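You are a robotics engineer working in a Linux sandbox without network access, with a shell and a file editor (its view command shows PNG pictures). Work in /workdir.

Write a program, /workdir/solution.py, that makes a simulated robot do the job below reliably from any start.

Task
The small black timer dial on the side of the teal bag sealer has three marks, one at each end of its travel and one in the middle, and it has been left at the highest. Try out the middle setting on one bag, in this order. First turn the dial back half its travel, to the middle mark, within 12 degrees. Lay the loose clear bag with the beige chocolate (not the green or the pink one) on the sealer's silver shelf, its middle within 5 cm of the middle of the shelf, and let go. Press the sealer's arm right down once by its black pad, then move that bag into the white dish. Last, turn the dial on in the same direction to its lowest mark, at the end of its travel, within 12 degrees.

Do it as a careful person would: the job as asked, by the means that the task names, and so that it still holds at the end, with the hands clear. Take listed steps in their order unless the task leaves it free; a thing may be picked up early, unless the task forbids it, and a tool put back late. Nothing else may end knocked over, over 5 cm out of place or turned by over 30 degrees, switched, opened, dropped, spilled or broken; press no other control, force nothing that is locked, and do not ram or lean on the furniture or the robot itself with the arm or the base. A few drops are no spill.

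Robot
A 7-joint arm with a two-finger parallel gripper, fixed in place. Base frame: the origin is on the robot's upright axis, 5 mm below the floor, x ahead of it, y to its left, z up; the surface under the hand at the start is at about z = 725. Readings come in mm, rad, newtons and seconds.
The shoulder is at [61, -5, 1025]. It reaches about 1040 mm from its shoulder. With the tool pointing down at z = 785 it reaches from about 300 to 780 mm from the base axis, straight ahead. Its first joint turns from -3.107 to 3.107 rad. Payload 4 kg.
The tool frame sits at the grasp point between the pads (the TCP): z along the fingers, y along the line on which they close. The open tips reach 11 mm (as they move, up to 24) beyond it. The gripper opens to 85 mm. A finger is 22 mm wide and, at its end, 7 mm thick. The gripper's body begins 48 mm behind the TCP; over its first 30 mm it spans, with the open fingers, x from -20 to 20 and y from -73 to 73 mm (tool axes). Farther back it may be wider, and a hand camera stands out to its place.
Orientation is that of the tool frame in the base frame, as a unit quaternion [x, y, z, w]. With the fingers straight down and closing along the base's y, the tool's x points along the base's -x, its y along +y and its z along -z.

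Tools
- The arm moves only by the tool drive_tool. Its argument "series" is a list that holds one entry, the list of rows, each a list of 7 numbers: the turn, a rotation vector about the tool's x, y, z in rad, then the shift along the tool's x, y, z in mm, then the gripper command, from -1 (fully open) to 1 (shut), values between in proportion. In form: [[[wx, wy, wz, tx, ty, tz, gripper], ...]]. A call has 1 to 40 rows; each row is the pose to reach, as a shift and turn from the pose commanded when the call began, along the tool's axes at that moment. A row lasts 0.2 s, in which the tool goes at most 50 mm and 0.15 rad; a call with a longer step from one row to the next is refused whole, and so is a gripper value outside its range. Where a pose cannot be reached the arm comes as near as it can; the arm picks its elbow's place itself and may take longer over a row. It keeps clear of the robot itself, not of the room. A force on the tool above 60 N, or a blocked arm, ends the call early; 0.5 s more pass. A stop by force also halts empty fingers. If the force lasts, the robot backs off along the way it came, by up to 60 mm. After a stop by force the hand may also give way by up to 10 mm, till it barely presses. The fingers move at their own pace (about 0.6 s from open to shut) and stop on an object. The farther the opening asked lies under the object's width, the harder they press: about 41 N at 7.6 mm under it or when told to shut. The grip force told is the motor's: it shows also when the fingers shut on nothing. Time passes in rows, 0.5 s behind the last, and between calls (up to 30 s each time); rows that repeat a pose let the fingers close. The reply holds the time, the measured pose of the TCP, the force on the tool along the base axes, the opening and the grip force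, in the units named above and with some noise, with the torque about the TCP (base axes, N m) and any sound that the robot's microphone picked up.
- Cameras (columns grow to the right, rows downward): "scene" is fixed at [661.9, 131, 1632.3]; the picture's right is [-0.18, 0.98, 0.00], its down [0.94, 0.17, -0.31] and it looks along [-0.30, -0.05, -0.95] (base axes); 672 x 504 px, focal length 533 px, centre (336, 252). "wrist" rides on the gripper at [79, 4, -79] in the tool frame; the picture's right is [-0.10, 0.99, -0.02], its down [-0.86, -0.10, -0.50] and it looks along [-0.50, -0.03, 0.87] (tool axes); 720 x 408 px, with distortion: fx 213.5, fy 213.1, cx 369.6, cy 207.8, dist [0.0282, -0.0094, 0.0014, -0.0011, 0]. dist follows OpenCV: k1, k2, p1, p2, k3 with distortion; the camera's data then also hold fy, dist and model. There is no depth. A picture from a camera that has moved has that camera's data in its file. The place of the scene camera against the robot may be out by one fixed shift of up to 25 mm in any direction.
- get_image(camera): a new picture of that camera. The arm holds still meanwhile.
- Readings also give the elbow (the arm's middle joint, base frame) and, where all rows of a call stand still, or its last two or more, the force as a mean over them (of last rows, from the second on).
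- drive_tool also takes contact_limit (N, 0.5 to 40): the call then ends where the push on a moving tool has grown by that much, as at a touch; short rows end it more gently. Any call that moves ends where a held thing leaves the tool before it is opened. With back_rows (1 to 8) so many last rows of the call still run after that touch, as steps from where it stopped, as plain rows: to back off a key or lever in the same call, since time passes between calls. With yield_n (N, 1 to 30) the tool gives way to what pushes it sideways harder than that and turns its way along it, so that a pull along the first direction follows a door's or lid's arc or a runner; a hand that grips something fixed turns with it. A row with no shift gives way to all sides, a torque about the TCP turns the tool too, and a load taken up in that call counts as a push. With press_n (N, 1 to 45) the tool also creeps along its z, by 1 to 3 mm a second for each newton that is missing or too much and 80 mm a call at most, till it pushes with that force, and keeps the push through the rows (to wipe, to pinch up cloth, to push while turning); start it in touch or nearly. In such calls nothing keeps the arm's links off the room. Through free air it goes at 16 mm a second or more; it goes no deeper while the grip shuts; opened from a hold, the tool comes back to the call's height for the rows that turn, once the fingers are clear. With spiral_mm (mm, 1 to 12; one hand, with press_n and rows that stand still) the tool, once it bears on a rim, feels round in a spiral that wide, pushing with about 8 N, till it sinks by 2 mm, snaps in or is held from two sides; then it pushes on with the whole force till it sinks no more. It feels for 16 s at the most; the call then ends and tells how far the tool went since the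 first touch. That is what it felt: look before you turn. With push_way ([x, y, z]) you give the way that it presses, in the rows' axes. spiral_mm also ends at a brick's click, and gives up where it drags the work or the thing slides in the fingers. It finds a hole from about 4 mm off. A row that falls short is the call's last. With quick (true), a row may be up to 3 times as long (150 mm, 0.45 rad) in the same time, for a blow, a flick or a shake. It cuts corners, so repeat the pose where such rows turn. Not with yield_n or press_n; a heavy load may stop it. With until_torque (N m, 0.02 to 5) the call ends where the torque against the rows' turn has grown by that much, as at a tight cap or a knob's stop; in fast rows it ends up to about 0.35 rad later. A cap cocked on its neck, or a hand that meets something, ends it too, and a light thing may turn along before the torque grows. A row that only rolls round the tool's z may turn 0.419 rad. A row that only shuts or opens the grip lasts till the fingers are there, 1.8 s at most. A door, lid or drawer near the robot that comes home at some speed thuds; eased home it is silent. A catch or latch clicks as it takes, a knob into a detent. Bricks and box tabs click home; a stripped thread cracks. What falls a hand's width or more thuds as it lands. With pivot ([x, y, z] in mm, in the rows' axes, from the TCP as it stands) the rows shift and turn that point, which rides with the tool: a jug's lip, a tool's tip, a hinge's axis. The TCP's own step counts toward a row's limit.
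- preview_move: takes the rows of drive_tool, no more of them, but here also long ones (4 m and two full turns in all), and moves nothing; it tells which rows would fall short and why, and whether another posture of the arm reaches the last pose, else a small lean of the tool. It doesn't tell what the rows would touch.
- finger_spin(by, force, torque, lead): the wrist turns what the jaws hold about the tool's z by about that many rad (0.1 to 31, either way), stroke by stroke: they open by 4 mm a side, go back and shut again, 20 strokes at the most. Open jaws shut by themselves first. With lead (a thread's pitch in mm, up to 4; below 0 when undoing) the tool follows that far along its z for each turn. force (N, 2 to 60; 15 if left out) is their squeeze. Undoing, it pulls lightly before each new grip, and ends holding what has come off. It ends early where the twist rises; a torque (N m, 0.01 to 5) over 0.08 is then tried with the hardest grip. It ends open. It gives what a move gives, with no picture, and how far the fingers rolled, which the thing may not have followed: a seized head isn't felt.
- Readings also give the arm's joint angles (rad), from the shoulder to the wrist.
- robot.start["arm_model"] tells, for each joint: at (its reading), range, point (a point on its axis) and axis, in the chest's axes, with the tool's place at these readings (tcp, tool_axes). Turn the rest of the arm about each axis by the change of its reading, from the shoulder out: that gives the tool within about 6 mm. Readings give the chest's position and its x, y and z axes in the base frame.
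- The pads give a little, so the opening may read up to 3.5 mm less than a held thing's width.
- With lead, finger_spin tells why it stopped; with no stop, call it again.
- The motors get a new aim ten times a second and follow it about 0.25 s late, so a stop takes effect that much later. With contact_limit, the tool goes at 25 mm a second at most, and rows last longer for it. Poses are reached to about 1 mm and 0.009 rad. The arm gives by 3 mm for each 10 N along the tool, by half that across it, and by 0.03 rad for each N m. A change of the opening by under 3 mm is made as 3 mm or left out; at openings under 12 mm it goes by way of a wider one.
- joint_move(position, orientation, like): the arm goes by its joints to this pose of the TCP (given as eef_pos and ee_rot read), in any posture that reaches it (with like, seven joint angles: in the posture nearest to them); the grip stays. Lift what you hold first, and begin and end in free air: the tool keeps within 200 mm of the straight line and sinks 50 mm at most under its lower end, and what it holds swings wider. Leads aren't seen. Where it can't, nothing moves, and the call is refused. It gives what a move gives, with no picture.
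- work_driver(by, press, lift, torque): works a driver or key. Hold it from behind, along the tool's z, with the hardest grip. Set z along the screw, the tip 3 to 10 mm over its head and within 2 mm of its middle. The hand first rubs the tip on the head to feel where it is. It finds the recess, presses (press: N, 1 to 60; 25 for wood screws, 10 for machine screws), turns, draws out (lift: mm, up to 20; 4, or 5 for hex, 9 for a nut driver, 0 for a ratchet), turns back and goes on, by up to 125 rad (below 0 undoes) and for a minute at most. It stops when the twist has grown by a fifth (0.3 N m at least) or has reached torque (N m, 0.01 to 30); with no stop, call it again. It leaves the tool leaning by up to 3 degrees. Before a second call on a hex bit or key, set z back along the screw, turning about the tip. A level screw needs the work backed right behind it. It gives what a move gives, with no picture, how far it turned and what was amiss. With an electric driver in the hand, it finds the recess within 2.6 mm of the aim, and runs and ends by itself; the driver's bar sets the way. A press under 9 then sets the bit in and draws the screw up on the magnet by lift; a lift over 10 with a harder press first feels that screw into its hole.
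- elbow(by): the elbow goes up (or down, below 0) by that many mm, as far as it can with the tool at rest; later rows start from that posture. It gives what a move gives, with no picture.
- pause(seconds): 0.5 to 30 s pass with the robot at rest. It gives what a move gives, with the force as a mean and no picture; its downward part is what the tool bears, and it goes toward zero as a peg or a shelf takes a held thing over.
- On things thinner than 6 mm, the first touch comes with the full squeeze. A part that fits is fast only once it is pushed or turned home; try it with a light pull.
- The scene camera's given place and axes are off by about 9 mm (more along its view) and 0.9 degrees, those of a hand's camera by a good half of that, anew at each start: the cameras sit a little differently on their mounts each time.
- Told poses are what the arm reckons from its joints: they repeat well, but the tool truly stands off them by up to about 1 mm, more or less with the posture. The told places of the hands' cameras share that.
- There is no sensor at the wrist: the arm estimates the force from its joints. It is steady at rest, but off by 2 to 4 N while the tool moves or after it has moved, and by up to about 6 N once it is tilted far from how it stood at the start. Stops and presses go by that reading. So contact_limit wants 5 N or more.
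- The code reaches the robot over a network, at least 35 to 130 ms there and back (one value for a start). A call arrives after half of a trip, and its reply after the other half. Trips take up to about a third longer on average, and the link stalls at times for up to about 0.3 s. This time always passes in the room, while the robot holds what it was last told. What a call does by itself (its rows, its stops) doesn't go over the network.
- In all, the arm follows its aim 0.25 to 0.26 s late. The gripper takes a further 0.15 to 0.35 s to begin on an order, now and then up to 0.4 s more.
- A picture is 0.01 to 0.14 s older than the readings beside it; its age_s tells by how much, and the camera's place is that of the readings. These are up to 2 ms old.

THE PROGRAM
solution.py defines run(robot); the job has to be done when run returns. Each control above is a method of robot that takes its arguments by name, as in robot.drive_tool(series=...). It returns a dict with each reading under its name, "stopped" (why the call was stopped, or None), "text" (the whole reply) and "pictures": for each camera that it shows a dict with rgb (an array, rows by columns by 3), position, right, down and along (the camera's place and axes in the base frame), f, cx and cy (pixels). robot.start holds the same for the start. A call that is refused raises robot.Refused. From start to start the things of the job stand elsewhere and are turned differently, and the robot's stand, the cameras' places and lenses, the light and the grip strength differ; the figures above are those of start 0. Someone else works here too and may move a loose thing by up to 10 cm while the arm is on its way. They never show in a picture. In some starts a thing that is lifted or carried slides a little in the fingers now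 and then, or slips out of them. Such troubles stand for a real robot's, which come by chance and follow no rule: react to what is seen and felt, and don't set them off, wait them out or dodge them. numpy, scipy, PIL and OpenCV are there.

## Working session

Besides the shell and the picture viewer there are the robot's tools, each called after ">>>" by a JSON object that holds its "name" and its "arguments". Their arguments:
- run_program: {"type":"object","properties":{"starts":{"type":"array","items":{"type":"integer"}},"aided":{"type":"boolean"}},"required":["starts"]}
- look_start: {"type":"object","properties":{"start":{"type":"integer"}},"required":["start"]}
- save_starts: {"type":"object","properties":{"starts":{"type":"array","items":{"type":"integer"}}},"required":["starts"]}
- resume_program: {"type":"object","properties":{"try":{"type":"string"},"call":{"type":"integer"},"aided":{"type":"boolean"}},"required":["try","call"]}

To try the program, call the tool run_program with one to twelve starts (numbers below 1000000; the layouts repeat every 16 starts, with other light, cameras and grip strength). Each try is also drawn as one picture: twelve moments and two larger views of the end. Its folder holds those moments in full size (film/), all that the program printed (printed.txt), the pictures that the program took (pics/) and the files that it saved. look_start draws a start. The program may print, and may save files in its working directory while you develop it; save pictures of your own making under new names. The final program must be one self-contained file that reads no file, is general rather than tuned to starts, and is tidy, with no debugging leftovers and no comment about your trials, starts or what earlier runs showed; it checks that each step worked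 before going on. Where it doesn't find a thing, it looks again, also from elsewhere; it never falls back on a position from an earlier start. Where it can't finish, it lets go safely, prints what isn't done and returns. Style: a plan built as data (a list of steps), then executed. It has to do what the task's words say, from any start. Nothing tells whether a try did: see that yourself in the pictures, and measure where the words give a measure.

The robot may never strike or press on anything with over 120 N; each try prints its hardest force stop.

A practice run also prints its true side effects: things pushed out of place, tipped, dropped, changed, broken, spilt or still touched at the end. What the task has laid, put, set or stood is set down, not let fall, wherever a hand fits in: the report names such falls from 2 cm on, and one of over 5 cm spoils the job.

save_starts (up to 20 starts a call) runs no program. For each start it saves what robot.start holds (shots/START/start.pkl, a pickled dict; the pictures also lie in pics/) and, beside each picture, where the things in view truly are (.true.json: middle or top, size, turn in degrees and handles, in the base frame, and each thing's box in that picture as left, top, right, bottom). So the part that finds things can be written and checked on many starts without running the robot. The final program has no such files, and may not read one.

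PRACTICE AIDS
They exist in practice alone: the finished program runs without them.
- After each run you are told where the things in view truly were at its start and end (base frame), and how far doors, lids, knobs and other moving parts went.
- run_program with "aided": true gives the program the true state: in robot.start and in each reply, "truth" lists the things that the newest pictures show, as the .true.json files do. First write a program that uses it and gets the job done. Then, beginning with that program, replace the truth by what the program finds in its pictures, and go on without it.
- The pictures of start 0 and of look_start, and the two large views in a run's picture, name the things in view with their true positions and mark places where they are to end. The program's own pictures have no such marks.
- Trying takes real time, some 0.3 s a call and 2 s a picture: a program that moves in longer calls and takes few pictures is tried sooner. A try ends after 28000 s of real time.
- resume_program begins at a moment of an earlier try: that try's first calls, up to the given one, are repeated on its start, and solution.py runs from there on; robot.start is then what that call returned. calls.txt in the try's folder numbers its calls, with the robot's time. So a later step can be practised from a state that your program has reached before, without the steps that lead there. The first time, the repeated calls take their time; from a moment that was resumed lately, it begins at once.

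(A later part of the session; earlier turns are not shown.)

```bash
cd /workdir && sed -n 800,1200p dev/sol_final.py
```

```text
    """What is known of the things on the table, and the steps that work with them."""

    def __init__(self, robot):
        self.arm = Arm(robot)
        self.table_z = None
        self.sealer = self.dish = self.dish_at_first = self.bag = None
        self.fallen = self.pressed = False

    @property
    def carrying(self):
        return self.arm.opening == BAG_GRIP and self.arm.gripping

    @property
    def bag_laid(self):
        return not self.carrying and not self.fallen

    # Looking

    def look_round(self):
        """Find the sealer, the dish and the bag, looking from other places till all of them show."""
        if not self.carrying:
            self.arm.grip(OPEN)
        for sweep in SWEEPS:
            try:
                return self.survey(Frame(0, 0, self.table_z or ROUGH_TABLE_Z, sweep))
            except NotSeen:
                if sweep == SWEEPS[-1]:
                    raise

    def survey(self, sector):
        views = [self.arm.look_from(sector.moved(point, yaw).pose([0, 0, 0], lean=-12))
                 for point, yaw in OVERVIEWS]
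        area = sector.moved(SEARCH_CENTRE)
        if self.table_z is None:
            self.calibrate(views, area)
            area = replace(area, z=self.table_z)
        else:
            self.sealer = fit_sealer(views, spot_sealer(views, self.table_z))
        self.dish = DISH.find(views, area, SEARCH_RADIUS, 90)
        self.dish_at_first = (self.dish_at_first or self.dish).facing(self.dish.yaw)
        if not self.carrying:
            self.bag = (self.find_fallen_bag if self.fallen else self.find_bag)(views, area)

    def calibrate(self, views, area):
        """Learn the camera's colours from the dish, and its mount and the table's height from the
        fingers and the sealer."""
        self.arm.calibration.mount[:] = 0
        fingers = trace_fingers(views)
        self.arm.calibration.white = colour_cast(views, DISH.find(views, area, SEARCH_RADIUS, 90))
        self.sealer = fit_sealer(views, spot_sealer(views, area.z), fingers)
        for pose in (self.sealer_lookout(), self.dial_pose(DIAL_ROLLS[0]).drawn_back(130)):
            self.arm.go(pose)
            views = views + [self.arm.look()]
        self.sealer = fit_sealer(views, self.sealer, trace_fingers(views))
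        self.table_z = self.sealer.z

    def find_bag(self, views, area):
        """The bag on the shelf, in the dish or on the table. Its film only shows on the table;
        elsewhere it is taken to lie the same way round as before."""
        floor = self.dish.moved([0, 0, DISH_FLOOR])
        for support, half in (self.sealer.moved(SHELF_MIDDLE), SHELF_HALF), (floor, DISH_FLOOR_HALF):
            bag, score = CHOCOLATE.match(views, support, half.max(), 90)
            if score > 0.6 and outside_box(support.to_local(bag.origin), half) < 0:
                return bag.facing((self.bag or bag).yaw)
        return right_way_round(views, BAG.find(views, area, SEARCH_RADIUS, 180))

    def find_fallen_bag(self, views, area):
        """The bag after it has slipped from the fingers, when it may lean on something."""
        try:
            rough = self.find_bag(views, area)
        except NotSeen:
            around = Frame(self.bag.x, self.bag.y, self.table_z + DISH_RIM, self.bag.yaw)
            rough, _ = max((pattern.match(views, around, 120, 90) for pattern in (CHOCOLATE, BAG)),
                           key=itemgetter(1))
        return self.how_bag_lies(self.close_views(rough), rough)

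    def close_views(self, bag):
        x, y, _ = self.sealer.to_local(bag.origin)
        spot = self.sealer.moved([min(x, BAG_ON_SHELF[0]), y, 0])
        return [self.arm.look_from(spot.pose(point)) for point in CLOSE_VIEWS]

    def how_bag_lies(self, views, rough):
        """The bag's frame: level if the chocolate rests on the ground, or else with its tilt."""
        bag, score = max((fit_lean(views, guess) for guess in either_way_round(rough)),
                         key=lambda fit: fit[1] - abs(wrap(fit[0].yaw - self.bag.yaw)) / 3000)
        if score < 0.42:
            raise NotSeen("the chocolate")
        ground = self.ground_under(bag.origin)
        return bag if bag.z > ground + 4 else Frame(bag.x, bag.y, ground, bag.yaw)

    def ground_under(self, point):
        if outside_box(self.sealer.to_local(point) - SHELF_MIDDLE, SHELF_HALF) < 0:
            return self.table_z + SHELF_Z
        in_dish = outside_box(self.dish.to_local(point), DISH_FLOOR_HALF) < 0
        return self.table_z + DISH_FLOOR * in_dish

    def see_bag(self, view, place, within):
        """Make sure that the bag lies at a level place, and note just how."""
        if not place.level:
            return
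        pattern = BAG if place.z < self.table_z + 1 else CHOCOLATE
        self.bag = pattern.find([view], place, 36, 18)
        if not self.bag.is_near(place, within, within):
            raise Failed("the bag is not where it was expected")

    def see_dish(self, view):
        if not DISH.find([view], self.dish, 120, 90).is_near(self.dish, 12, 10):
            raise Failed("the dish is not where it was expected")

    def see_sealer(self, view):
        """Make sure of the sealer, and follow it if it has shifted."""
        seen = fit_sealer([view], self.sealer)
        if not seen.moved(DIAL_FACE).is_near(self.sealer.moved(DIAL_FACE), 4, 2):
            self.sealer = seen

    def sealer_lookout(self):
        return self.sealer.pose([-150, 140, 190], lean=15)

    # The dial

    def dial_pose(self, roll):
        """The finger tips' front corners on the dial, rolled about its axis. The hand leans so
        that it clears the sealer's pad."""
        axes = turn("y", -28) @ DOWN
        tcp = [-3, 0, -3.5] + FINGER_HALF_WIDTH * axes[:, 0] - tip_reach(2 * DIAL_RADIUS) * axes[:, 2]
        rolled = self.sealer.axes @ turn("x", roll)
        return Pose(self.sealer.to_base(DIAL_ROOT) + rolled @ tcp, rolled @ axes)

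    def turn_dial(self, mark):
        """Turn the dial to a mark, reading it after each stroke. The shelf keeps strokes short."""
        self.see_sealer(self.arm.look_from(self.sealer_lookout()))
        self.arm.go(self.dial_pose(DIAL_ROLLS[0]).drawn_back(130))
        self.arm.grip(DIAL_OPENING)
        for _ in range(6):
            self.arm.go(self.dial_pose(DIAL_ROLLS[0]).drawn_back(40), 25)
            view = self.arm.look()
            self.see_sealer(view)
            remaining = max(mark, LOWEST_MARK + 2) - read_dial(view, self.sealer)
            if abs(remaining) <= 4:
                return self.arm.go(self.dial_pose(DIAL_ROLLS[0]).drawn_back(150))
            self.stroke_dial(remaining / np.ceil(abs(remaining) / np.ptp(DIAL_ROLLS)))
        raise Failed("the dial does not follow the fingers")

    def stroke_dial(self, by):
        start = DIAL_ROLLS[0] - max(by, 0)
        self.arm.go(self.dial_pose(start).drawn_back(30))
        self.arm.go(self.dial_pose(start), 5, contact_limit=8)
        self.arm.grip(DIAL_GRIP)
        if abs(self.arm.width - 2 * DIAL_RADIUS) > 4:
            raise Failed("the fingers missed the dial")
        self.arm.follow([self.dial_pose(start + by * share) for share in np.linspace(0.1, 1, 10)])
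        self.arm.grip(DIAL_OPENING)
        self.arm.go(self.arm.aim.drawn_back(40), 10)

    # The bag

    def pick_up(self):
        """Take the bag by the chocolate's sides, from above it. A hard grip would tip it on edge."""
        self.see_bag(self.arm.look(), self.bag, 15)
        self.arm.grip(BAG_OPENING)
        if not any(self.straddle_bag(along) for along in GRIP_PLACES if self.clear_of_dish(along)):
            self.slide_clear()
            raise Failed("there was no room for the fingers")
        self.arm.go(self.arm.aim.raised(1))
        self.arm.grip(BAG_GRIP)
        self.arm.go(self.arm.aim.raised(12), 6)
        if not self.carrying:
            raise Failed("the fingers missed the bag")

    def clear_of_dish(self, along):
        """Whether the fingers can close at this place along the bag and miss the dish's wall."""
        way = lattice([along - FINGER_HALF_WIDTH, along + FINGER_HALF_WIDTH], range(-36, 37, 4), 0)
        way = self.dish.to_local(self.bag.to_base(way))
        out = outside_box(way, DISH_HALF, DISH_CORNER)
        return not np.any((out < 1) & (DISH_RIM * ramp(out, -15, -3) > way[..., 2] + 6))

    def straddle_bag(self, along):
        """Lower the fingers on both sides of the bag. Tells whether there was room for them."""
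        touch = self.bag.pose([along, 0, tip_reach(BAG_OPENING)])
        self.arm.go(touch.drawn_back(40), 25)
        if self.arm.feel_to(touch.drawn_back(12), 4):
            self.see_bag(self.arm.look(), self.bag, 10)
            if self.arm.feel_to(touch, 2, beyond=6):
                return True
        self.arm.go(touch.drawn_back(40), 10)
        self.see_bag(self.arm.look(), self.bag, 10)
        return False

    def slide_clear(self):
        """Slide a bag that lies flat away from what hems it in, under the shut finger tips.
        In the dish this is left undone once the dish has shifted, lest it be dragged along."""
        self.back_off()
        self.arm.grip(OPEN)
        views = self.close_views(self.bag)
        self.bag = self.how_bag_lies(views, self.bag)
        if self.bag.z == self.table_z:
            side = barer_side(views, self.bag)
        elif self.bag_in_dish() and self.dish.is_near(self.dish_at_first, 18, 15):
            side = np.copysign(1.0, self.bag.to_local(self.dish.origin)[1])
        else:
            self.fallen = not self.bag.level
            return
        top = self.bag.moved([5, 5 * side, CHOCOLATE_TOP + tip_reach(0.0)], -90 * side)
        self.arm.travel(top.pose([0, 0, 130]))
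        self.arm.grip(0.0)
        self.arm.go(top.pose([0, 0, 30]), 25)
        if self.arm.feel_to(top.pose([0, 0, 0]), 3, beyond=6):
            self.arm.drive(self.arm.line_to(top.pose([-27, 0, 0]), 4), press_n=5)

    def set_down(self, place, view):
        """Lay the bag at a place, allowing for how the view shows it in the fingers."""
        hand = Frame(*view.tool.raised(-BAG_HOLD_HEIGHT).tcp, view.tool.yaw)
        held = CHOCOLATE.find([view], hand, 36, 18)
        release = place.moved(held.to_local(hand.origin)).pose([0, 0, BAG_HOLD_HEIGHT])
        self.arm.go(release.raised(10), 5, **GENTLY)
        if not self.arm.feel_to(release, 2, beyond=8) or not self.carrying:
            raise Failed("the bag did not come to rest in its place")
        self.arm.grip(BAG_OPENING)
        self.fallen = False
        self.arm.go(release.raised(20), 10)
        self.arm.go(place.pose([0, 0, 75]))
        self.arm.grip(OPEN)
        self.see_bag(self.arm.look(), place, 15)

    def fetch_bag(self):
        """Pick up the bag, unless it is in the hand already, and lift it clear."""
        if self.carrying:
            return
        if self.bag.z >= self.table_z + SHELF_Z - 1:
            self.arm.travel(self.sealer_lookout())
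            self.arm.go(self.bag.pose([0, 0, 75]))
            self.pick_up()
            self.arm.go(self.sealer.pose(BEFORE_SHELF), 20)
        else:
            self.arm.travel(self.bag.pose([20, 0, 140]))
            self.pick_up()
            self.arm.go(self.arm.aim.raised(65), 20)

    def lay_on_shelf(self):
        """Lay the bag on the shelf with its open end over the heating strip."""
        if self.bag_laid and self.bag.is_near(self.sealer.moved(BAG_ON_SHELF), 15, 15):
            return
        self.fetch_bag()
        self.arm.travel(self.sealer.pose(BEFORE_SHELF))
        self.arm.go(self.sealer.pose(BAG_ON_SHELF + [-40, 0, 47]), 20)
        self.arm.go(self.sealer.pose(BAG_ON_SHELF + [0, 0, 45]), 5, **GENTLY)
        view = self.arm.look()
        self.see_sealer(view)
        self.set_down(self.sealer.moved(BAG_ON_SHELF), view)

    def put_in_dish(self):
        """Lay the bag along the middle of the dish, the way round that suits the wrist."""
        if self.bag_laid and self.bag_in_dish():
            return
        self.fetch_bag()
        floor = self.dish.moved([0, 0, DISH_FLOOR]).facing(self.sealer.yaw - 60)
        place = floor.moved(-BAG_MIDDLE)
        self.arm.travel(place.pose([0, 0, 100]))
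        self.arm.go(place.pose([0, 0, 65]), 20)
        view = self.arm.look()
        self.see_dish(view)
        self.set_down(place, view)
        self.see_dish(self.arm.look())
        self.arm.go(place.pose([0, 0, 160]))

    def bag_in_dish(self):
        x, y, z = self.dish.to_local(self.bag.origin)
        return abs(z - DISH_FLOOR) < 1 and outside_box(np.array([x, y]), DISH_FLOOR_HALF) < -10

    # The sealer's arm

    def pad_pose(self, angle, above=0.0):
        """The shut finger tips on the pad, with the sealer's arm lifted by an angle."""
        pad = HINGE + turn("x", angle) @ (PAD_FROM_HINGE + [8, 0, above]) + [0, 0, 3.8]
        return self.sealer.pose(pad, lean=20).drawn_back(tip_reach(0.0))

    def press_arm(self):
        """Press the pad along its arc till it gives no more, hold it there, and ease it up."""
        if self.pressed:
            return
        self.lay_on_shelf()
        self.arm.go(self.sealer_lookout())
        view = self.arm.look()
        self.see_sealer(view)
        self.see_bag(view, self.bag, 10)
        clear = self.sealer.pose([-130, 200, 270], lean=20)
        self.arm.go(clear)
        self.arm.grip(0.0)
        self.arm.go(self.pad_pose(ARM_TRAVEL, 45))
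        self.arm.go(self.pad_pose(ARM_TRAVEL, 8), 15)
        arc = [self.pad_pose(angle) for angle in np.linspace(ARM_TRAVEL, 0, 16)]
        self.arm.follow(arc)
        self.pressed = self.press_home()
        if self.pressed:
            self.arm.wait(4.0)
        self.arm.follow(self.arm.line_to(arc[-1], 8) + arc[::-1])
        self.arm.go(self.pad_pose(ARM_TRAVEL, 45), 15)
        self.arm.go(clear)
        self.arm.grip(OPEN)
        if not self.pressed:
            raise Failed("the sealer's arm did not go right down")

    def press_home(self):
        """Aim deeper step by step, as the robot's arm gives. Tells whether the pad came to rest
        at the bottom of its travel."""
        for depth in range(4, 61, 4):
            height = self.arm.pose.tcp[2]
            self.arm.follow([self.pad_pose(0, -depth)])
            push = self.arm.readings["force"][2]
            if height - self.arm.pose.tcp[2] < 1 or push > 48:
                return abs(self.arm.pose.tcp[2] - self.pad_pose(0).tcp[2]) < 8
            if self.arm.pose.tcp[2] < self.pad_pose(0, -12).tcp[2]:
                break
        return False

    # Checking and recovering

    def check_dish(self):
        """Look over the table once more, and end with the hand well above it."""
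        self.look_round()
        self.put_in_dish()

    def back_off(self):
        """Let go of anything but the bag, and draw the hand away from where it is."""
        self.arm.wait(0.5)
        if self.carrying:
            forward, aside, up = self.sealer.to_local(self.arm.aim.tcp) - BEFORE_SHELF
            if forward > 0 and abs(aside) < 100 and up < 20:
                self.arm.go(self.arm.aim.raised(-up), 10)
                self.arm.go(self.sealer.pose(BEFORE_SHELF), 20)
        elif self.arm.opening:
            if self.arm.opening == BAG_GRIP:
                self.bag = Frame(*self.arm.pose.tcp[:2], self.table_z, self.arm.pose.yaw)
                self.fallen = True
            self.arm.grip(min(self.arm.width + 10, OPEN))
        low = (self.table_z or ROUGH_TABLE_Z) + CLEAR_HEIGHT - self.arm.pose.tcp[2]
        if low > 0:
            self.arm.drive(self.arm.line_to(self.arm.aim.drawn_back(min(low, 60)), 10))
            away = self.arm.aim.raised(max(low - 60, 0))
            self.arm.drive(self.arm.line_to(Pose(away.tcp - [40, 0, 0], away.axes), 25))

    def recover(self):
        self.back_off()
        self.look_round()

    def give_up(self):
        """Put the bag back where it was taken from, if it is in the hand, and clear the hand."""
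        self.back_off()
        if self.carrying:
            self.arm.travel(self.bag.pose([0, 0, 200]))
            self.arm.drive(self.arm.line_to(self.bag.pose([0, 0, 15]), 4), contact_limit=6)
            self.arm.grip(BAG_OPENING)
            self.back_off()


@dataclass(frozen=True)
class Step:
    words: str
    action: Callable
    arguments: tuple = ()
    tries: int = 3


PLAN = [
    Step("find the sealer, the dish and the bag", Job.look_round, tries=2),
    Step("turn the dial back to the middle mark", Job.turn_dial, (MIDDLE_MARK,)),
    Step("lay the bag on the shelf", Job.lay_on_shelf, tries=8),
    Step("press the sealer's arm down once", Job.press_arm),
    Step("move the bag into the dish", Job.put_in_dish, tries=8),
    Step("turn the dial on to the lowest mark", Job.turn_dial, (LOWEST_MARK,)),
    Step("check that the bag is still in the dish", Job.check_dish),
]


def carry_out(step, job, troubles):
    """Try a step, backing off and looking round after each mishap. Tells whether it was done."""
    for attempt in range(step.tries):
        try:
            if attempt:
                job.recover()
            step.action(job, *step.arguments)
            return True
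        except troubles as trouble:
            print(f"While trying to {step.words}: {trouble}")
    return False


def run(robot):
    job, troubles = Job(robot), (Failed, robot.Refused)
    for index, step in enumerate(PLAN):
        if not carry_out(step, job, troubles):
            print("Not done:", "; ".join(left.words for left in PLAN[index:]))
            carry_out(Step("let go safely", Job.give_up, tries=1), job, troubles)
            return
    print("All steps are done.")
```

```bash
cd /workdir && ls; ls tries 2>/dev/null | tail -20; cat dev/lg.sh; cat dev/droptest2.py; cat dev/hooks.py; cat dev/summ.py
```

```text
dev
pics
runs
shots
solution.py
src
src_v1
start0
#!/bin/bash
# lg.sh run from-pattern lines
sed 's/  */ /g; s/, / /g; s/ timer dial.*//; s/ q \[[^]]*\]//; s/_wrist.pkl//' /workdir/runs/$1/log.txt | awk "/$2/{f=1} f" | head -$3 | cut -c1-170

# ---- development only: the whole job with deliberate drops
_run2=run
def run(robot):
    rng=np.random.default_rng(int(robot.start['pictures']['wrist']['rgb'].sum())); left=[NDROP]
    fb=Job.find_fallen_bag
    def find_fallen_bag(self,views,area):
        n=_N[0]-3
        try: v=fb(self,views,area)
        except NotSeen: print(' pic',n,'notseen'); raise
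        b=_T['filled almond bag']
        print(' pic',n,'z%.0f t%s/%.0f'%(b['centre'][2]-4-self.table_z,b['tilt'],np.degrees(np.arccos(min(1,v.axes[2,2])))),*np.int32(np.round(v.to_base(BAG_MIDDLE+[0,0,4])-b['centre'])))
        return v
    Job.find_fallen_bag=find_fallen_bag
    def wrapm(f):
        def g(self,pose,*a,**k):
            who=_who().split('/')[-1]
            if left[0] and self.opening==BAG_GRIP and self.gripping and who in('fetch_bag','lay_on_shelf','put_in_dish') and rng.random()<(.4 if _JOB[0].pressed else .25*(left[0]>NDROP//2)):
                left[0]-=1; L=self.line_to(pose,5); f(self,L[rng.integers(len(L))],*a,**k)
                flip=rng.random()<.6; print('drop',who,'flip'*flip)
                if flip: self.grip(0); self.wait(1)
                self.grip(46); self.grip(BAG_GRIP); raise Failed('-')
            return f(self,pose,*a,**k)
        return g
    Arm.go=wrapm(Arm.go); Arm.travel=wrapm(Arm.travel)
    PLAN[:]=[replace(p,words=p.words[:7]) for p in PLAN]
    _run2(robot)
NDROP=6

import pickle as _pk, time as _tm, traceback as _tb
_LOG=open('log.txt','w'); _T={}; _N=[0]; _EV=[]
np.set_printoptions(suppress=True,precision=1,linewidth=200)
def _fmt(x): return '(%.1f %.1f %.1f %.1f)'%(x.x,x.y,x.z,x.yaw) if isinstance(x,Frame) else x
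def note(*a): print('  ',*map(_fmt,a),file=_LOG,flush=True)
def _who(): return '/'.join(f.name for f in _tb.extract_stack() if hasattr(Job,f.name) and f.name!='__init__')
class _Spy:
    def __init__(s,r): s.r=r; s.start=r.start; s.Refused=r.Refused; s.last=r.start; s.fmax=0
    def __getattr__(s,n):
        def call(**kw):
            rep=getattr(s.r,n)(**kw)
            for t in rep.get('truth') or []: _T[t['name']]=t
            b=_T.get('filled almond bag'); tr=f"bag {b['centre']} {b['yaw']+90} {b['tilt']}" if b else ''
            tr+=''.join(f" {k[7:]} {_T[k]['now']}" for k in ('sealer timer dial','sealer arm') if k in _T)
            if n=='get_image':
                f=f"{_N[0]:02d}_{_who().split('/')[-1]}_wrist.pkl"; _N[0]+=1
                _pk.dump(dict(pictures=rep['pictures'],T=dict(_T),last={k:v for k,v in s.last.items() if k not in('pictures','truth')},cal=(_JOB[0].arm.calibration.mount,_JOB[0].arm.calibration.white)),open(f,'wb')); print('PIC',f,tr,file=_LOG,flush=True)
            else:
                s.last=r=rep; s.fmax=max(s.fmax,np.linalg.norm(r['force']))
                snd=[l for l in r['text'].split('\n') if 'sound' in l or 'heard' in l]
                print(_who().split('/')[-1],n[:5],'t',r['time'],r['eef_pos'],'F',r['force'],'w',r['gripper_width'],r['finger_force'],'q',np.round(r['joint angles'],1),(r['stopped'] or '')[:50],*snd,tr,file=_LOG,flush=True)
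            return rep
        return call
_match=Pattern.match
def _m(self,views,around,radius,swing):
    f,s=_match(self,views,around,radius,swing); note(self.name,'%.2f'%s,f,'off',around.to_local(f.origin)[:2],round(wrap(f.yaw-around.yaw))); return f,s
Pattern.match=_m
_JOB=[]; _init=Job.__init__
def _i(self,r): _init(self,r); _JOB.append(self)
Job.__init__=_i
_run=run
def run(robot):
    s=_Spy(robot); _run(s); print('t',s.last['time'],'cpu %.0f'%_tm.process_time(),'Fmax %.0f'%s.fmax)
import sys,re,glob
for pat in sys.argv[1:]:
  for d in sorted(glob.glob(f'/workdir/runs/{pat}*')):
    L=open(d+'/log.txt').read().split('\n'); cur=''; S={}
    def add(k,v): S.setdefault(k,[]).append(float(v))
    for l in L:
        w=l.split()
        if l.startswith('PIC'): cur=w[1][3:-10]
        elif l.startswith('   fit'): add('fit_'+cur[:3],w[1])
        elif l.startswith('   the dish'): add('dish_'+cur[:3],w[2])
        elif l.startswith('   the bag'): add('bag_'+cur[:3],w[2])
        elif l.startswith('   the choc') and cur not in('survey','calibrate'): add('ch_'+cur[:3],w[2])
        elif l.startswith('   dial'): add('dial',w[1]); add('ds',w[3])
        elif l.startswith('   touch'): add('touch',w[1])
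        elif l.startswith('   pressed'): add('pr',w[1])
        elif l.startswith('   outline'): add('ol',w[1])
    f=lambda k,v: ','.join('%g'%x for x in v) if k in('dial','touch','ol') else '%g'%min(v)
    print(d.split('/')[-1][9:],' '.join(f"{k}={f(k,v)}" for k,v in S.items()).replace('0.','.'))
```

```bash
cd /workdir && ls runs | tail -8; cat runs/016_start6/printed.txt; grep -n "left the tool\|held thing" runs/016_start6/log.txt | cut -c1-220
```

```text
014_start7
014_start8
015_start13
015_start15
015_start8
016_start13
016_start6
016_start8
While trying to : the bag does not show where it was looked for
pushed 0
 slid 26.0 0.0
While trying to : there was no room for the fingers
! stopped in row 8: the held thing left th
pushed 1
While trying to : stopped in row 4: the held thing left the tool; the commanded pose is now the measured one
 slid 25.0 0.0
While trying to : there was no room for the fingers
pushed 2
 slid 26.0 0.0
While trying to : there was no room for the fingers
t 418.9 Fmax 9
155: drive t 159.2 [389.1, 256.4, 760.2] F [-0.3, 0.1, 3.3] w 33.2 0.1 q [ 0.7  0.7 -0.   2.   0.   0.5  2.5] stopped in row 8: the held thing left the tool; th bag [409.0, 256.0, 733.0] 0.0 0 timer dial 50.0 arm -20.0
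196:fetch_bag drive t 196.1 [389.8, 255.8, 825.8] F [-0.6, -0.7, -0.3] w 33.2 0.0 q [ 0.6  0.6 -0.   1.9  0.   0.7  2.4] stopped in row 4: the held thing left the tool; th bag [406.0, 240.0, 733.0] 1.0 0 timer dial 50.0 
```

```bash
cd /workdir && sed -n '186,200p' runs/016_start6/log.txt | cut -c1-220; grep -n "the bag" runs/016_start6/log.txt | head -8;  grep -n "PIC" runs/016_start6/log.txt | head -12
```

```text
straddle_bag drive t 186.5 [389.4, 256.4, 786.7] F [-0.7, -0.1, 1.0] w 60.4 0.0 q [ 0.6  0.6 -0.   1.9  0.   0.6  2.4]  bag [409.0, 256.0, 733.0] 0.0 0 timer dial 50.0 arm -20.0
straddle_bag drive t 188.6 [389.6, 256.1, 758.6] F [-2.3, 0.5, -0.7] w 60.4 0.2 q [ 0.7  0.7 -0.   2.   0.   0.5  2.5]  bag [409.0, 256.0, 733.0] 0.0 0 timer dial 50.0 arm -20.0
   touch -0.5
PIC 37_straddle_bag_wrist.pkl bag [409.0, 256.0, 733.0] 0.0 0 timer dial 50.0 arm -20.0
   the bag 0.88 (388.1 256.2 728.2 -0.7) off [-1. -0.] 0
straddle_bag drive t 191.1 [389.9, 256.2, 747.5] F [-0.5, 0.1, 1.5] w 60.4 0.2 q [ 0.7  0.7 -0.   2.   0.   0.5  2.5] stopped in row 8: the force on the tool changed by bag [409.0, 256.0, 733.0] 0.0 0 timer dial 50.0 arm
   touch 0.4
pick_up drive t 191.8 [390.0, 256.0, 748.7] F [-0.3, -0.7, 0.5] w 60.4 0.0 q [ 0.7  0.7 -0.   2.   0.   0.5  2.5]  bag [409.0, 256.0, 733.0] 0.0 0 timer dial 50.0 arm -20.0
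pick_up drive t 193.7 [390.7, 256.3, 751.5] F [-1.4, -1.4, 8.8] w 40.1 26.4 q [ 0.7  0.7 -0.   2.   0.   0.5  2.5]  bag [410.0, 256.0, 733.0] -1.0 0 timer dial 50.0 arm -20.0
pick_up drive t 194.8 [389.5, 256.0, 760.4] F [0.9, 1.7, -0.4] w 40.5 23.2 q [ 0.7  0.7 -0.   2.   0.   0.5  2.5]  bag [409.0, 256.0, 742.0] -1.0 0 timer dial 50.0 arm -20.0
fetch_bag drive t 196.1 [389.8, 255.8, 825.8] F [-0.6, -0.7, -0.3] w 33.2 0.0 q [ 0.6  0.6 -0.   1.9  0.   0.7  2.4] stopped in row 4: the held thing left the tool; th bag [406.0, 240.0, 733.0] 1.0 0 timer dial 50.0 arm 
back_off pause t 197.2 [389.7, 255.8, 825.4] F [-1.1, -0.5, 0.2] w 33.2 0.0 q [ 0.6  0.6 -0.   1.9  0.   0.7  2.4]  bag [406.0, 240.0, 733.0] 1.0 0 timer dial 50.0 arm -20.0
back_off drive t 198.3 [389.7, 255.8, 825.5] F [-1.1, -0.5, 0.2] w 43.1 0.0 q [ 0.6  0.6 -0.   1.9  0.   0.7  2.4]  bag [406.0, 240.0, 733.0] 1.0 0 timer dial 50.0 arm -20.0
back_off drive t 200.3 [390.0, 255.9, 886.6] F [-1.0, -0.2, 0.6] w 43.1 0.1 q [ 0.6  0.4 -0.1  1.8  0.   0.8  2.4]  bag [406.0, 240.0, 733.0] 1.0 0 timer dial 50.0 arm -20.0
back_off drive t 201.8 [349.4, 255.7, 989.0] F [-0.6, 0.0, 0.4] w 43.1 0.1 q [ 0.6  0.2 -0.1  1.8  0.   1.1  2.4]  bag [406.0, 240.0, 733.0] 1.0 0 timer dial 50.0 arm -20.0
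18:   the bag 0.95 (339.0 307.0 728.2 -24.0) off [-91.  47.] -24
23:   the bag 0.72 (340.0 307.0 728.2 -23.0) off [0.9 0.4] 1
29:   the bag 0.26 (382.0 291.0 728.2 -20.0) off [44.9  1.7] 3
45:   the bag 0.94 (419.0 275.0 728.2 -24.0) off [-11.  15.] -24
50:   the bag 0.81 (420.0 276.0 728.2 -23.0) off [0.5 1.3] 1
56:   the bag 0.89 (419.0 277.0 728.2 -24.0) off [-1.3  0.5] -1
171:   the bag 0.95 (388.0 255.0 728.2 0.0) off [-42.  -5.] 0
184:   the bag 0.90 (389.1 256.2 728.2 -0.7) off [1. 0.] 0
3:PIC 00_survey_wrist.pkl bag [359.0, 299.0, 733.0] -24.0 0 timer dial 50.0 arm -20.0
5:PIC 01_survey_wrist.pkl bag [359.0, 299.0, 733.0] -24.0 0 timer dial 50.0 arm -20.0
7:PIC 02_survey_wrist.pkl bag [359.0, 299.0, 733.0] -24.0 0 timer dial 50.0 arm -20.0
11:PIC 03_calibrate_wrist.pkl bag [359.0, 299.0, 733.0] -24.0 0 timer dial 50.0 arm -20.0
13:PIC 04_calibrate_wrist.pkl bag [359.0, 299.0, 733.0] -24.0 0 timer dial 50.0 arm -20.0
22:PIC 05_pick_up_wrist.pkl bag [359.0, 299.0, 733.0] -24.0 0 timer dial 50.0 arm -20.0
28:PIC 06_straddle_bag_wrist.pkl bag [438.0, 268.0, 733.0] -23.0 0 timer dial 50.0 arm -20.0
36:PIC 07_survey_wrist.pkl bag [438.0, 268.0, 733.0] -23.0 0 timer dial 50.0 arm -20.0
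38:PIC 08_survey_wrist.pkl bag [438.0, 268.0, 733.0] -23.0 0 timer dial 50.0 arm -20.0
40:PIC 09_survey_wrist.pkl bag [438.0, 268.0, 733.0] -23.0 0 timer dial 50.0 arm -20.0
49:PIC 10_pick_up_wrist.pkl bag [438.0, 268.0, 733.0] -23.0 0 timer dial 50.0 arm -20.0
55:PIC 11_straddle_bag_wrist.pkl bag [438.0, 268.0, 733.0] -23.0 0 timer dial 50.0 arm -20.0
```

```bash
cd /workdir && cat dev/sol_hooked.py dev/droptest2.py > solution.py && python3 -c "import ast;ast.parse(open('solution.py').read())"
```

```text
(no output)
```

>>> {"name": "run_program", "arguments": {"starts": [3,2,9], "aided": true}}

```text
start 3: the program ran to its end; ended at 523 s after 331 calls; force stops 0; side effects: filled almond bag was let fall 4 cm into its place; picture: runs/017_start3/film.png
truly, at the start (base frame, mm): sealer timer dial middle [621.0, 270.0, 751.0], turned to 50.0 degrees (shut -50.0, open 50.0); filled almond bag middle [313.0, 348.0, 728.0], turned 1.0 degrees; sealer shelf top [626.0, 175.0, 779.0], turned -85.0 degrees; sealer arm middle [671.0, 179.0, 852.0], turned to -20.0 degrees (shut -20.0, open 0.0); white dish top [319.0, 196.0, 728.0], turned -88.0 degrees; print key middle [521.0, 434.0, 766.0], slid to -0.0 (shut 0.0, open 3.0); clear key middle [554.0, 424.0, 766.0], slid to -0.0 (shut 0.0, open 3.0); cake key middle [586.0, 427.0, 766.0], slid to -0.0 (shut 0.0, open 3.0); pouch key middle [551.0, 459.0, 766.0], slid to -0.0 (shut 0.0, open 3.0); stick key middle [583.0, 462.0, 766.0], slid to -0.0 (shut 0.0, open 3.0); bag sealer middle [628.0, 165.0, 770.0], turned -85.0 degrees; white serving dish middle [319.0, 196.0, 735.0], turned -88.0 degrees; tin key middle [548.0, 494.0, 766.0], slid to -0.0 (shut 0.0, open 3.0); bar key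 middle [580.0, 497.0, 766.0], slid to -0.0 (shut 0.0, open 3.0); cash box lid middle [424.0, -60.0, 810.0], turned to -0.0 degrees (shut 0.0, open 110.0); till middle [601.0, 504.0, 768.0], turned -85.0 degrees
truly, at the end (base frame, mm): sealer timer dial middle [621.0, 270.0, 751.0], turned to -48.6 degrees (shut -50.0, open 50.0); filled almond bag middle [320.0, 183.0, 732.0], turned -87.0 degrees; sealer shelf top [626.0, 175.0, 779.0], turned -85.0 degrees; sealer arm middle [672.0, 179.0, 852.0], turned to -20.0 degrees (shut -20.0, open 0.0); white dish top [319.0, 186.0, 728.0], turned -87.0 degrees; print key middle [521.0, 434.0, 766.0], slid to -0.0 (shut 0.0, open 3.0); clear key middle [554.0, 424.0, 766.0], slid to -0.0 (shut 0.0, open 3.0); cake key middle [586.0, 427.0, 766.0], slid to -0.0 (shut 0.0, open 3.0); pouch key middle [551.0, 459.0, 766.0], slid to -0.0 (shut 0.0, open 3.0); stick key middle [583.0, 462.0, 766.0], slid to -0.0 (shut 0.0, open 3.0); tin key middle [548.0, 494.0, 766.0], slid to -0.0 (shut 0.0, open 3.0); bar key middle [580.0, 497.0, 766.0], slid to -0.0 (shut 0.0, open 3.0); white serving dish middle [319.0, 186.0, 735.0], turned -87.0 degrees; bag sealer middle [628.0, 165.0, 770.0], turned -85.0 degrees; till middle [601.0, 504.0, 768.0], turned -85.0 degrees; filled matcha bag middle [313.0, 461.0, 728.0], turned -85.0 degrees
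truly, parts that move: sealer timer dial turns from -50 (shut) to 50 (open) degrees: 50 at the start, -48.6 to 50 on the way, -48.6 at the end; sealer arm turns from -20 (shut) to 0 (open) degrees: -20 at the start, -20 to -0.5 on the way, -20 at the end; print key slides from 0 (shut) to 3 (open) mm: -0 at the start, -0 to -0 on the way, -0 at the end; clear key slides from 0 (shut) to 3 (open) mm: -0 at the start, -0 to -0 on the way, -0 at the end; cake key slides from 0 (shut) to 3 (open) mm: -0 at the start, -0 to -0 on the way, -0 at the end; pouch key slides from 0 (shut) to 3 (open) mm: -0 at the start, -0 to -0 on the way, -0 at the end; stick key slides from 0 (shut) to 3 (open) mm: -0 at the start, -0 to -0 on the way, -0 at the end; tin key slides from 0 (shut) to 3 (open) mm: -0 at the start, -0 to -0 on the way, -0 at the end
While trying to lay the: the bag does not show where it was looked for
drop fetch_bag flip
While trying to lay the: -
 pic 16 z0 t0/0 0 1 0
drop fetch_bag 
While trying to move th: -
 pic 29 z31 t33/32 2 1 -1
drop fetch_bag flip
While trying to move th: -
 pic 37 z28 t29/32 1 0 0
drop fetch_bag 
While trying to move th: -
 pic 45 z27 t29/29 1 0 -1
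drop put_in_dish 
While trying to move th: -
 pic 53 z13 t9/9 1 1 -1
drop put_in_dish 
While trying to move th: -
 pic 61 z4 t0/0 -1 1 0
All steps are done.
t 523.1 cpu 25 Fmax 32

start 2: the program ran to its end; ended at 288 s after 191 calls; force stops 0; side effects: none; picture: runs/017_start2/film.png
truly, at the start (base frame, mm): sealer timer dial middle [670.0, 322.0, 738.0], turned to 50.0 degrees (shut -50.0, open 50.0); filled almond bag middle [485.0, 381.0, 716.0], turned 59.0 degrees; sealer shelf top [671.0, 227.0, 766.0], turned -86.0 degrees; sealer arm middle [717.0, 230.0, 840.0], turned to -20.0 degrees (shut -20.0, open 0.0); white dish top [436.0, 221.0, 715.0], turned -82.0 degrees; white serving dish middle [436.0, 221.0, 722.0], turned -82.0 degrees
truly, at the end (base frame, mm): sealer timer dial middle [670.0, 322.0, 738.0], turned to -48.8 degrees (shut -50.0, open 50.0); filled almond bag middle [437.0, 216.0, 720.0], turned -84.0 degrees; sealer shelf top [671.0, 227.0, 766.0], turned -86.0 degrees; sealer arm middle [717.0, 230.0, 840.0], turned to -20.0 degrees (shut -20.0, open 0.0); white dish top [437.0, 217.0, 715.0], turned -83.0 degrees; white serving dish middle [437.0, 217.0, 722.0], turned -83.0 degrees; print key middle [575.0, 490.0, 754.0], slid to -0.0 (shut 0.0, open 3.0); clear key middle [608.0, 479.0, 754.0], slid to -0.0 (shut 0.0, open 3.0); cake key middle [640.0, 481.0, 754.0], slid to -0.0 (shut 0.0, open 3.0); pouch key middle [605.0, 514.0, 754.0], slid to -0.0 (shut 0.0, open 3.0); bag sealer middle [673.0, 217.0, 757.0], turned -86.0 degrees; stick key middle [637.0, 516.0, 754.0], slid to -0.0 (shut 0.0, open 3.0); tin key middle [603.0, 549.0, 754.0], slid to -0.0 (shut 0.0, open 3.0); filled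 matcha bag middle [379.0, 512.0, 716.0], turned -104.0 degrees; bar key middle [635.0, 551.0, 754.0], slid to -0.0 (shut 0.0, open 3.0); cash box lid middle [438.0, -42.0, 798.0], turned to -0.0 degrees (shut 0.0, open 110.0)
truly, parts that move: sealer timer dial turns from -50 (shut) to 50 (open) degrees: 50 at the start, -48.8 to 50 on the way, -48.8 at the end; sealer arm turns from -20 (shut) to 0 (open) degrees: -20 at the start, -20 to -0.5 on the way, -20 at the end; cash box key turns from 90 (shut) to 0 (open) degrees: 0 at the start, 0 to 0 on the way, 0 at the end; cash box lid turns from 0 (shut) to 110 (open) degrees: -0 at the start, -0 to -0 on the way, -0 at the end; print key slides from 0 (shut) to 3 (open) mm: -0 at the start, -0 to -0 on the way, -0 at the end; clear key slides from 0 (shut) to 3 (open) mm: -0 at the start, -0 to -0 on the way, -0 at the end; pouch key slides from 0 (shut) to 3 (open) mm: -0 at the start, -0 to -0 on the way, -0 at the end; cake key slides from 0 (shut) to 3 (open) mm: -0 at the start, -0 to -0 on the way, -0 at the end
drop lay_on_shelf 
While trying to lay the: -
 pic 11 z28 t25/25 1 -1 0
drop put_in_dish flip
While trying to move th: -
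 pic 24 z27 t25/25 0 0 1
All steps are done.
t 287.5 cpu 12 Fmax 21

start 9: the program ran to its end; ended at 525 s after 351 calls; force stops 0; side effects: open bag was dropped, not set down; filled almond bag was let fall 7 cm into its place; picture: runs/017_start9/film.png
truly, at the start (base frame, mm): sealer timer dial middle [641.0, 360.0, 754.0], turned to 50.0 degrees (shut -50.0, open 50.0); filled almond bag middle [303.0, 378.0, 732.0], turned 106.0 degrees; sealer shelf top [647.0, 265.0, 782.0], turned -84.0 degrees; sealer arm middle [693.0, 269.0, 856.0], turned to -20.0 degrees (shut -20.0, open 0.0); white dish top [412.0, 240.0, 731.0], turned -69.0 degrees; cash box lid middle [424.0, -8.0, 814.0], turned to -0.0 degrees (shut 0.0, open 110.0); cash box key middle [366.0, -33.0, 814.0], turned to 0.0 degrees (shut 90.0, open 0.0); cash box middle [426.0, -7.0, 762.0], turned -69.0 degrees; pen middle [623.0, -23.0, 733.0], turned -12.0 degrees
truly, at the end (base frame, mm): sealer timer dial middle [641.0, 360.0, 754.0], turned to -46.5 degrees (shut -50.0, open 50.0); filled almond bag middle [428.0, 242.0, 736.0], turned -68.0 degrees; sealer shelf top [647.0, 265.0, 782.0], turned -84.0 degrees; sealer arm middle [693.0, 269.0, 856.0], turned to -20.0 degrees (shut -20.0, open 0.0); white dish top [426.0, 247.0, 731.0], turned -68.0 degrees; white serving dish middle [426.0, 247.0, 738.0], turned -68.0 degrees; print key middle [539.0, 523.0, 770.0], slid to -0.0 (shut 0.0, open 3.0); clear key middle [572.0, 513.0, 770.0], slid to -0.0 (shut 0.0, open 3.0); bag sealer middle [650.0, 255.0, 773.0], turned -84.0 degrees; cake key middle [604.0, 517.0, 770.0], slid to -0.0 (shut 0.0, open 3.0); pouch key middle [569.0, 548.0, 770.0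], slid to -0.0 (shut 0.0, open 3.0); stick key middle [600.0, 552.0, 770.0], slid to -0.0 (shut 0.0, open 3.0); cash box lid middle [424.0, -8.0, 814.0], turned to -0.0 degrees (shut 0.0, open 110.0); tin key middle [565.0, 583.0, 770.0], slid to -0.0 (shut 0.0, open 3.0); bar key middle [597.0, 586.0, 770.0], slid to -0.0 (shut 0.0, open 3.0); filled matcha bag middle [332.0, 535.0, 732.0], turned -52.0 degrees
truly, parts that move: sealer timer dial turns from -50 (shut) to 50 (open) degrees: 50 at the start, -46.5 to 50 on the way, -46.5 at the end; sealer arm turns from -20 (shut) to 0 (open) degrees: -20 at the start, -20 to -0.5 on the way, -20 at the end; cash box lid turns from 0 (shut) to 110 (open) degrees: -0 at the start, -0 to -0 on the way, -0 at the end; cash box key turns from 90 (shut) to 0 (open) degrees: 0 at the start, 0 to 0 on the way, 0 at the end; print key slides from 0 (shut) to 3 (open) mm: -0 at the start, -0 to -0 on the way, -0 at the end; clear key slides from 0 (shut) to 3 (open) mm: -0 at the start, -0 to -0 on the way, -0 at the end; pouch key slides from 0 (shut) to 3 (open) mm: -0 at the start, -0 to -0 on the way, -0 at the end; cake key slides from 0 (shut) to 3 (open) mm: -0 at the start, -0 to -0 on the way, -0 at the end
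drop lay_on_shelf 
While trying to lay the: -
 pic 11 z30 t28/30 0 0 2
drop lay_on_shelf flip
While trying to lay the: -
 pic 19 z30 t28/29 0 -1 2
drop lay_on_shelf 
While trying to lay the: -
 pic 27 z55 t0/0 0 -1 0
drop put_in_dish flip
While trying to move th: -
 pic 40 z27 t25/27 -1 -1 1
While trying to move th: stopped in row 3: the held thing left the tool; the commanded pose is now the measured one
 pic 48 z27 t25/26 0 -1 1
drop fetch_bag 
While trying to move th: -
 pic 56 z28 t26/28 -1 0 2
drop put_in_dish flip
While trying to move th: -
 pic 64 z4 t0/0 0 -1 0
All steps are done.
t 524.9 cpu 23 Fmax 32
```

```bash
cd /workdir && dev/lg.sh 017_start9 'PIC 63' 75
```

```text
PIC 63_straddle_bag bag [511.0 241.0 760.0] -1.0 26
straddle_bag drive t 417.9 [488.8 242.6 761.2] F [-0.7 1.4 0.5] w 59.7 0.0 bag [511.0 241.0 760.0] -1.0 26
 touch -5.3
pick_up drive t 418.7 [488.8 242.6 761.2] F [-0.9 1.3 0.0] w 59.9 0.0 bag [511.0 241.0 760.0] -1.0 26
pick_up drive t 420.8 [488.3 242.2 762.2] F [-0.1 1.5 2.5] w 41.3 16.3 bag [511.0 241.0 760.0] -1.0 26
pick_up drive t 422.0 [488.9 242.3 773.2] F [0.3 2.3 0.1] w 41.3 16.4 bag [511.0 242.0 771.0] -1.0 25
fetch_bag drive t 423.4 [488.2 242.4 839.3] F [-0.4 0.1 0.0] w 41.3 16.5 bag [511.0 241.0 837.0] -1.0 26
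put_in_dish joint t 428.5 [412.2 234.2 833.0] F [-0.2 0.5 -0.1] w 41.3 16.0 bag [431.0 241.0 821.0] 21.0 2
put_in_dish drive t 429.8 [412.2 234.1 832.8] F [-0.2 0.5 0.0] w 40.0 23.2 bag [431.0 241.0 821.0] 21.0 2
put_in_dish pause t 431.4 [412.2 234.1 832.8] F [-0.2 0.5 -0.1] w 40.0 23.7 bag [431.0 241.0 821.0] 21.0 2
put_in_dish drive t 432.9 [412.3 234.1 832.9] F [-0.2 0.6 0.1] w 45.9 0.1 bag [434.0 241.0 736.0] 18.0 0
put_in_dish drive t 434.1 [412.2 234.1 832.8] F [-0.2 0.5 0.2] w 34.0 0.0 bag [434.0 241.0 736.0] 18.0 0
back_off pause t 435.3 [412.3 234.1 832.8] F [-0.1 0.5 0.1] w 34.0 0.0 bag [434.0 241.0 736.0] 18.0 0
back_off drive t 436.5 [412.3 234.1 832.8] F [-0.2 0.6 0.1] w 44.0 0.0 bag [434.0 241.0 736.0] 18.0 0
back_off drive t 438.3 [410.1 234.0 892.6] F [-1.2 -1.4 -1.6] w 44.0 0.1 bag [434.0 241.0 736.0] 18.0 0
back_off drive t 439.9 [370.5 233.4 987.6] F [0.9 0.9 0.7] w 44.0 0.0 bag [434.0 241.0 736.0] 18.0 0
look_round drive t 441.3 [370.7 232.8 987.7] F [1.1 0.4 0.3] w 85.3 0.0 bag [434.0 241.0 736.0] 18.0 0
survey joint t 443.4 [400.4 150.4 1063.2] F [-0.3 -0.8 1.2] w 85.3 0.2 bag [434.0 241.0 736.0] 18.0 0
PIC 64_survey bag [434.0 241.0 736.0] 18.0 0
survey joint t 445.5 [349.8 340.9 1042.8] F [-1.1 -1.5 -0.3] w 85.3 0.0 bag [434.0 241.0 736.0] 18.0 0
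PIC 65_survey bag [434.0 241.0 736.0] 18.0 0
survey joint t 447.9 [480.2 299.9 1022.4] F [-0.3 0.7 0.9] w 85.3 0.2 bag [434.0 241.0 736.0] 18.0 0
PIC 66_survey bag [434.0 241.0 736.0] 18.0 0
 fit 0.87 n 265 (707.3 129.3 728.0 6.0)
 the dish 0.95 (427.0 240.5 728.0 22.0) off [ -3. -19.5] 22
 the chocolate 0.10 (567.2 260.6 783.0 -82.0) off [-39.7 5.2] -88
 the chocolate 0.86 (414.0 233.5 732.0 18.0) off [-14.7 -1.6] -4
close_views joint t 451.5 [405.5 313.4 888.1] F [-0.1 -0.2 -1.2] w 85.3 0.1 bag [434.0 241.0 736.0] 18.0 0
PIC 67_close_views bag [434.0 241.0 736.0] 18.0 0
close_views joint t 453.4 [324.1 224.3 888.7] F [0.4 0.4 1.2] w 85.3 0.0 bag [434.0 241.0 736.0] 18.0 0
PIC 68_close_views bag [434.0 241.0 736.0] 18.0 0
close_views joint t 455.2 [422.3 153.6 888.0] F [0.7 1.4 0.7] w 85.3 0.2 bag [434.0 241.0 736.0] 18.0 0
PIC 69_close_views bag [434.0 241.0 736.0] 18.0 0
 lean 0.66 [415. 234.2 731.7 17.4 0.3 -1.1]
 lean 0.40 [429.6 237.5 727.6 192.5 -19.9 6.8]
fetch_bag joint t 457.5 [434.0 240.6 871.6] F [-1.1 -1.3 -0.4] w 85.3 0.1 bag [434.0 241.0 736.0] 18.0 0
PIC 70_pick_up bag [434.0 241.0 736.0] 18.0 0
 the chocolate 0.79 (414.0 234.2 732.0 19.4) off [-1. 0.3] 2
pick_up drive t 458.9 [434.0 240.2 871.7] F [-1.2 -1.3 -0.6] w 60.5 0.0 bag [434.0 241.0 736.0] 18.0 0
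straddle_bag drive t 460.3 [413.9 234.4 791.2] F [0.8 1.2 -0.1] w 60.5 0.0 bag [434.0 241.0 736.0] 18.0 0
straddle_bag drive t 462.5 [414.2 233.7 763.1] F [-1.2 0.6 0.8] w 60.5 0.0 bag [434.0 241.0 736.0] 18.0 0
 touch 0.2
PIC 71_straddle_bag bag [434.0 241.0 736.0] 18.0 0
 the chocolate 0.82 (414.0 234.2 732.0 18.4) off [0. 0.] -1
straddle_bag drive t 465.4 [414.3 233.4 750.4] F [0.2 1.6 1.4] w 60.5 0.0 stopped in row 10: the force on the tool changed b bag [434.0 241.0 736.0] 18.0 0
 touch -0.5
pick_up drive t 466.2 [414.0 233.7 751.5] F [0.3 1.0 1.4] w 60.5 0.1 bag [434.0 241.0 736.0] 18.0 0
pick_up drive t 467.4 [415.1 233.3 753.9] F [-0.8 -2.0 8.3] w 41.6 16.6 bag [435.0 240.0 736.0] 19.0 0
pick_up drive t 469.1 [414.2 233.7 762.9] F [0.6 0.1 -0.1] w 41.3 16.6 bag [434.0 241.0 745.0] 19.0 0
fetch_bag drive t 470.5 [414.4 233.7 828.3] F [0.0 1.0 -1.2] w 41.3 16.3 bag [435.0 241.0 810.0] 19.0 0
put_in_dish joint t 471.8 [409.2 232.8 832.4] F [-0.4 0.9 -0.3] w 41.3 16.4 bag [429.0 241.0 814.0] 22.0 0
put_in_dish drive t 472.8 [408.8 234.0 796.8] F [1.0 0.1 -0.2] w 41.3 16.4 bag [428.0 242.0 778.0] 22.0 0
PIC 72_put_in_dish bag [428.0 242.0 778.0] 22.0 0
 the dish 0.51 (425.5 246.5 728.0 21.0) off [0.9 6.1] -1
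 the chocolate 0.55 (409.8 234.0 774.8 24.3) off [ 0.9 -0.4] 2
set_down drive t 475.2 [407.4 233.4 763.5] F [0.1 -0.7 1.9] w 41.3 16.3 bag [427.0 241.0 745.0] 22.0 0
set_down drive t 477.6 [408.2 234.0 754.0] F [0.4 -0.6 2.0] w 41.3 16.0 stopped in row 9: the force on the tool changed by bag [428.0 242.0 736.0] 22.0 0
 touch -0.0
set_down drive t 478.8 [408.2 234.0 754.0] F [0.6 -0.6 1.5] w 60.5 0.0 bag [428.0 242.0 736.0] 22.0 0
set_down drive t 480.0 [407.2 232.5 774.0] F [-0.3 0.5 0.5] w 60.5 0.0 bag [428.0 242.0 736.0] 22.0 0
set_down drive t 480.9 [408.8 233.0 807.2] F [0.4 0.3 0.4] w 60.5 0.1 bag [428.0 242.0 736.0] 22.0 0
set_down drive t 482.1 [408.8 233.1 807.1] F [0.4 0.3 0.5] w 85.3 0.0 bag [428.0 242.0 736.0] 22.0 0
PIC 73_set_down bag [428.0 242.0 736.0] 22.0 0
 the chocolate 0.85 (408.9 234.2 732.0 22.0) off [0.4 0.9] 0
PIC 74_put_in_dish bag [428.0 242.0 736.0] 22.0 0
 the dish 0.80 (427.0 246.5 728.0 22.0) off [2.2 5.6] 0
put_in_dish drive t 483.9 [408.5 233.0 892.2] F [0.5 1.0 -0.9] w 85.3 0.1 bag [428.0 242.0 736.0] 22.0 0
turn_dial joint t 485.4 [543.9 252.9 918.7] F [-0.5 0.0 0.7] w 85.3 0.0 bag [428.0 242.0 736.0] 22.0 0
PIC 75_turn_dial bag [428.0 242.0 736.0] 22.0 0
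 fit 0.94 n 124 (707.2 129.9 728.0 6.0)
turn_dial drive t 487.6 [562.1 356.5 881.2] F [-1.2 2.1 0.3] w 85.3 0.1 bag [428.0 242.0 736.0] 22.0 0
turn_dial drive t 489.9 [561.3 357.4 882.0] F [-0.1 2.2 -0.7] w 31.6 0.0 bag [428.0 242.0 736.0] 22.0 0
turn_dial drive t 491.3 [604.1 357.5 801.9] F [-0.9 1.4 1.5] w 31.6 0.0 bag [428.0 242.0 736.0] 22.0 0
PIC 76_turn_dial bag [428.0 242.0 736.0] 22.0 0
 fit 0.79 n 85 (707.1 130.9 728.0 6.0)
```

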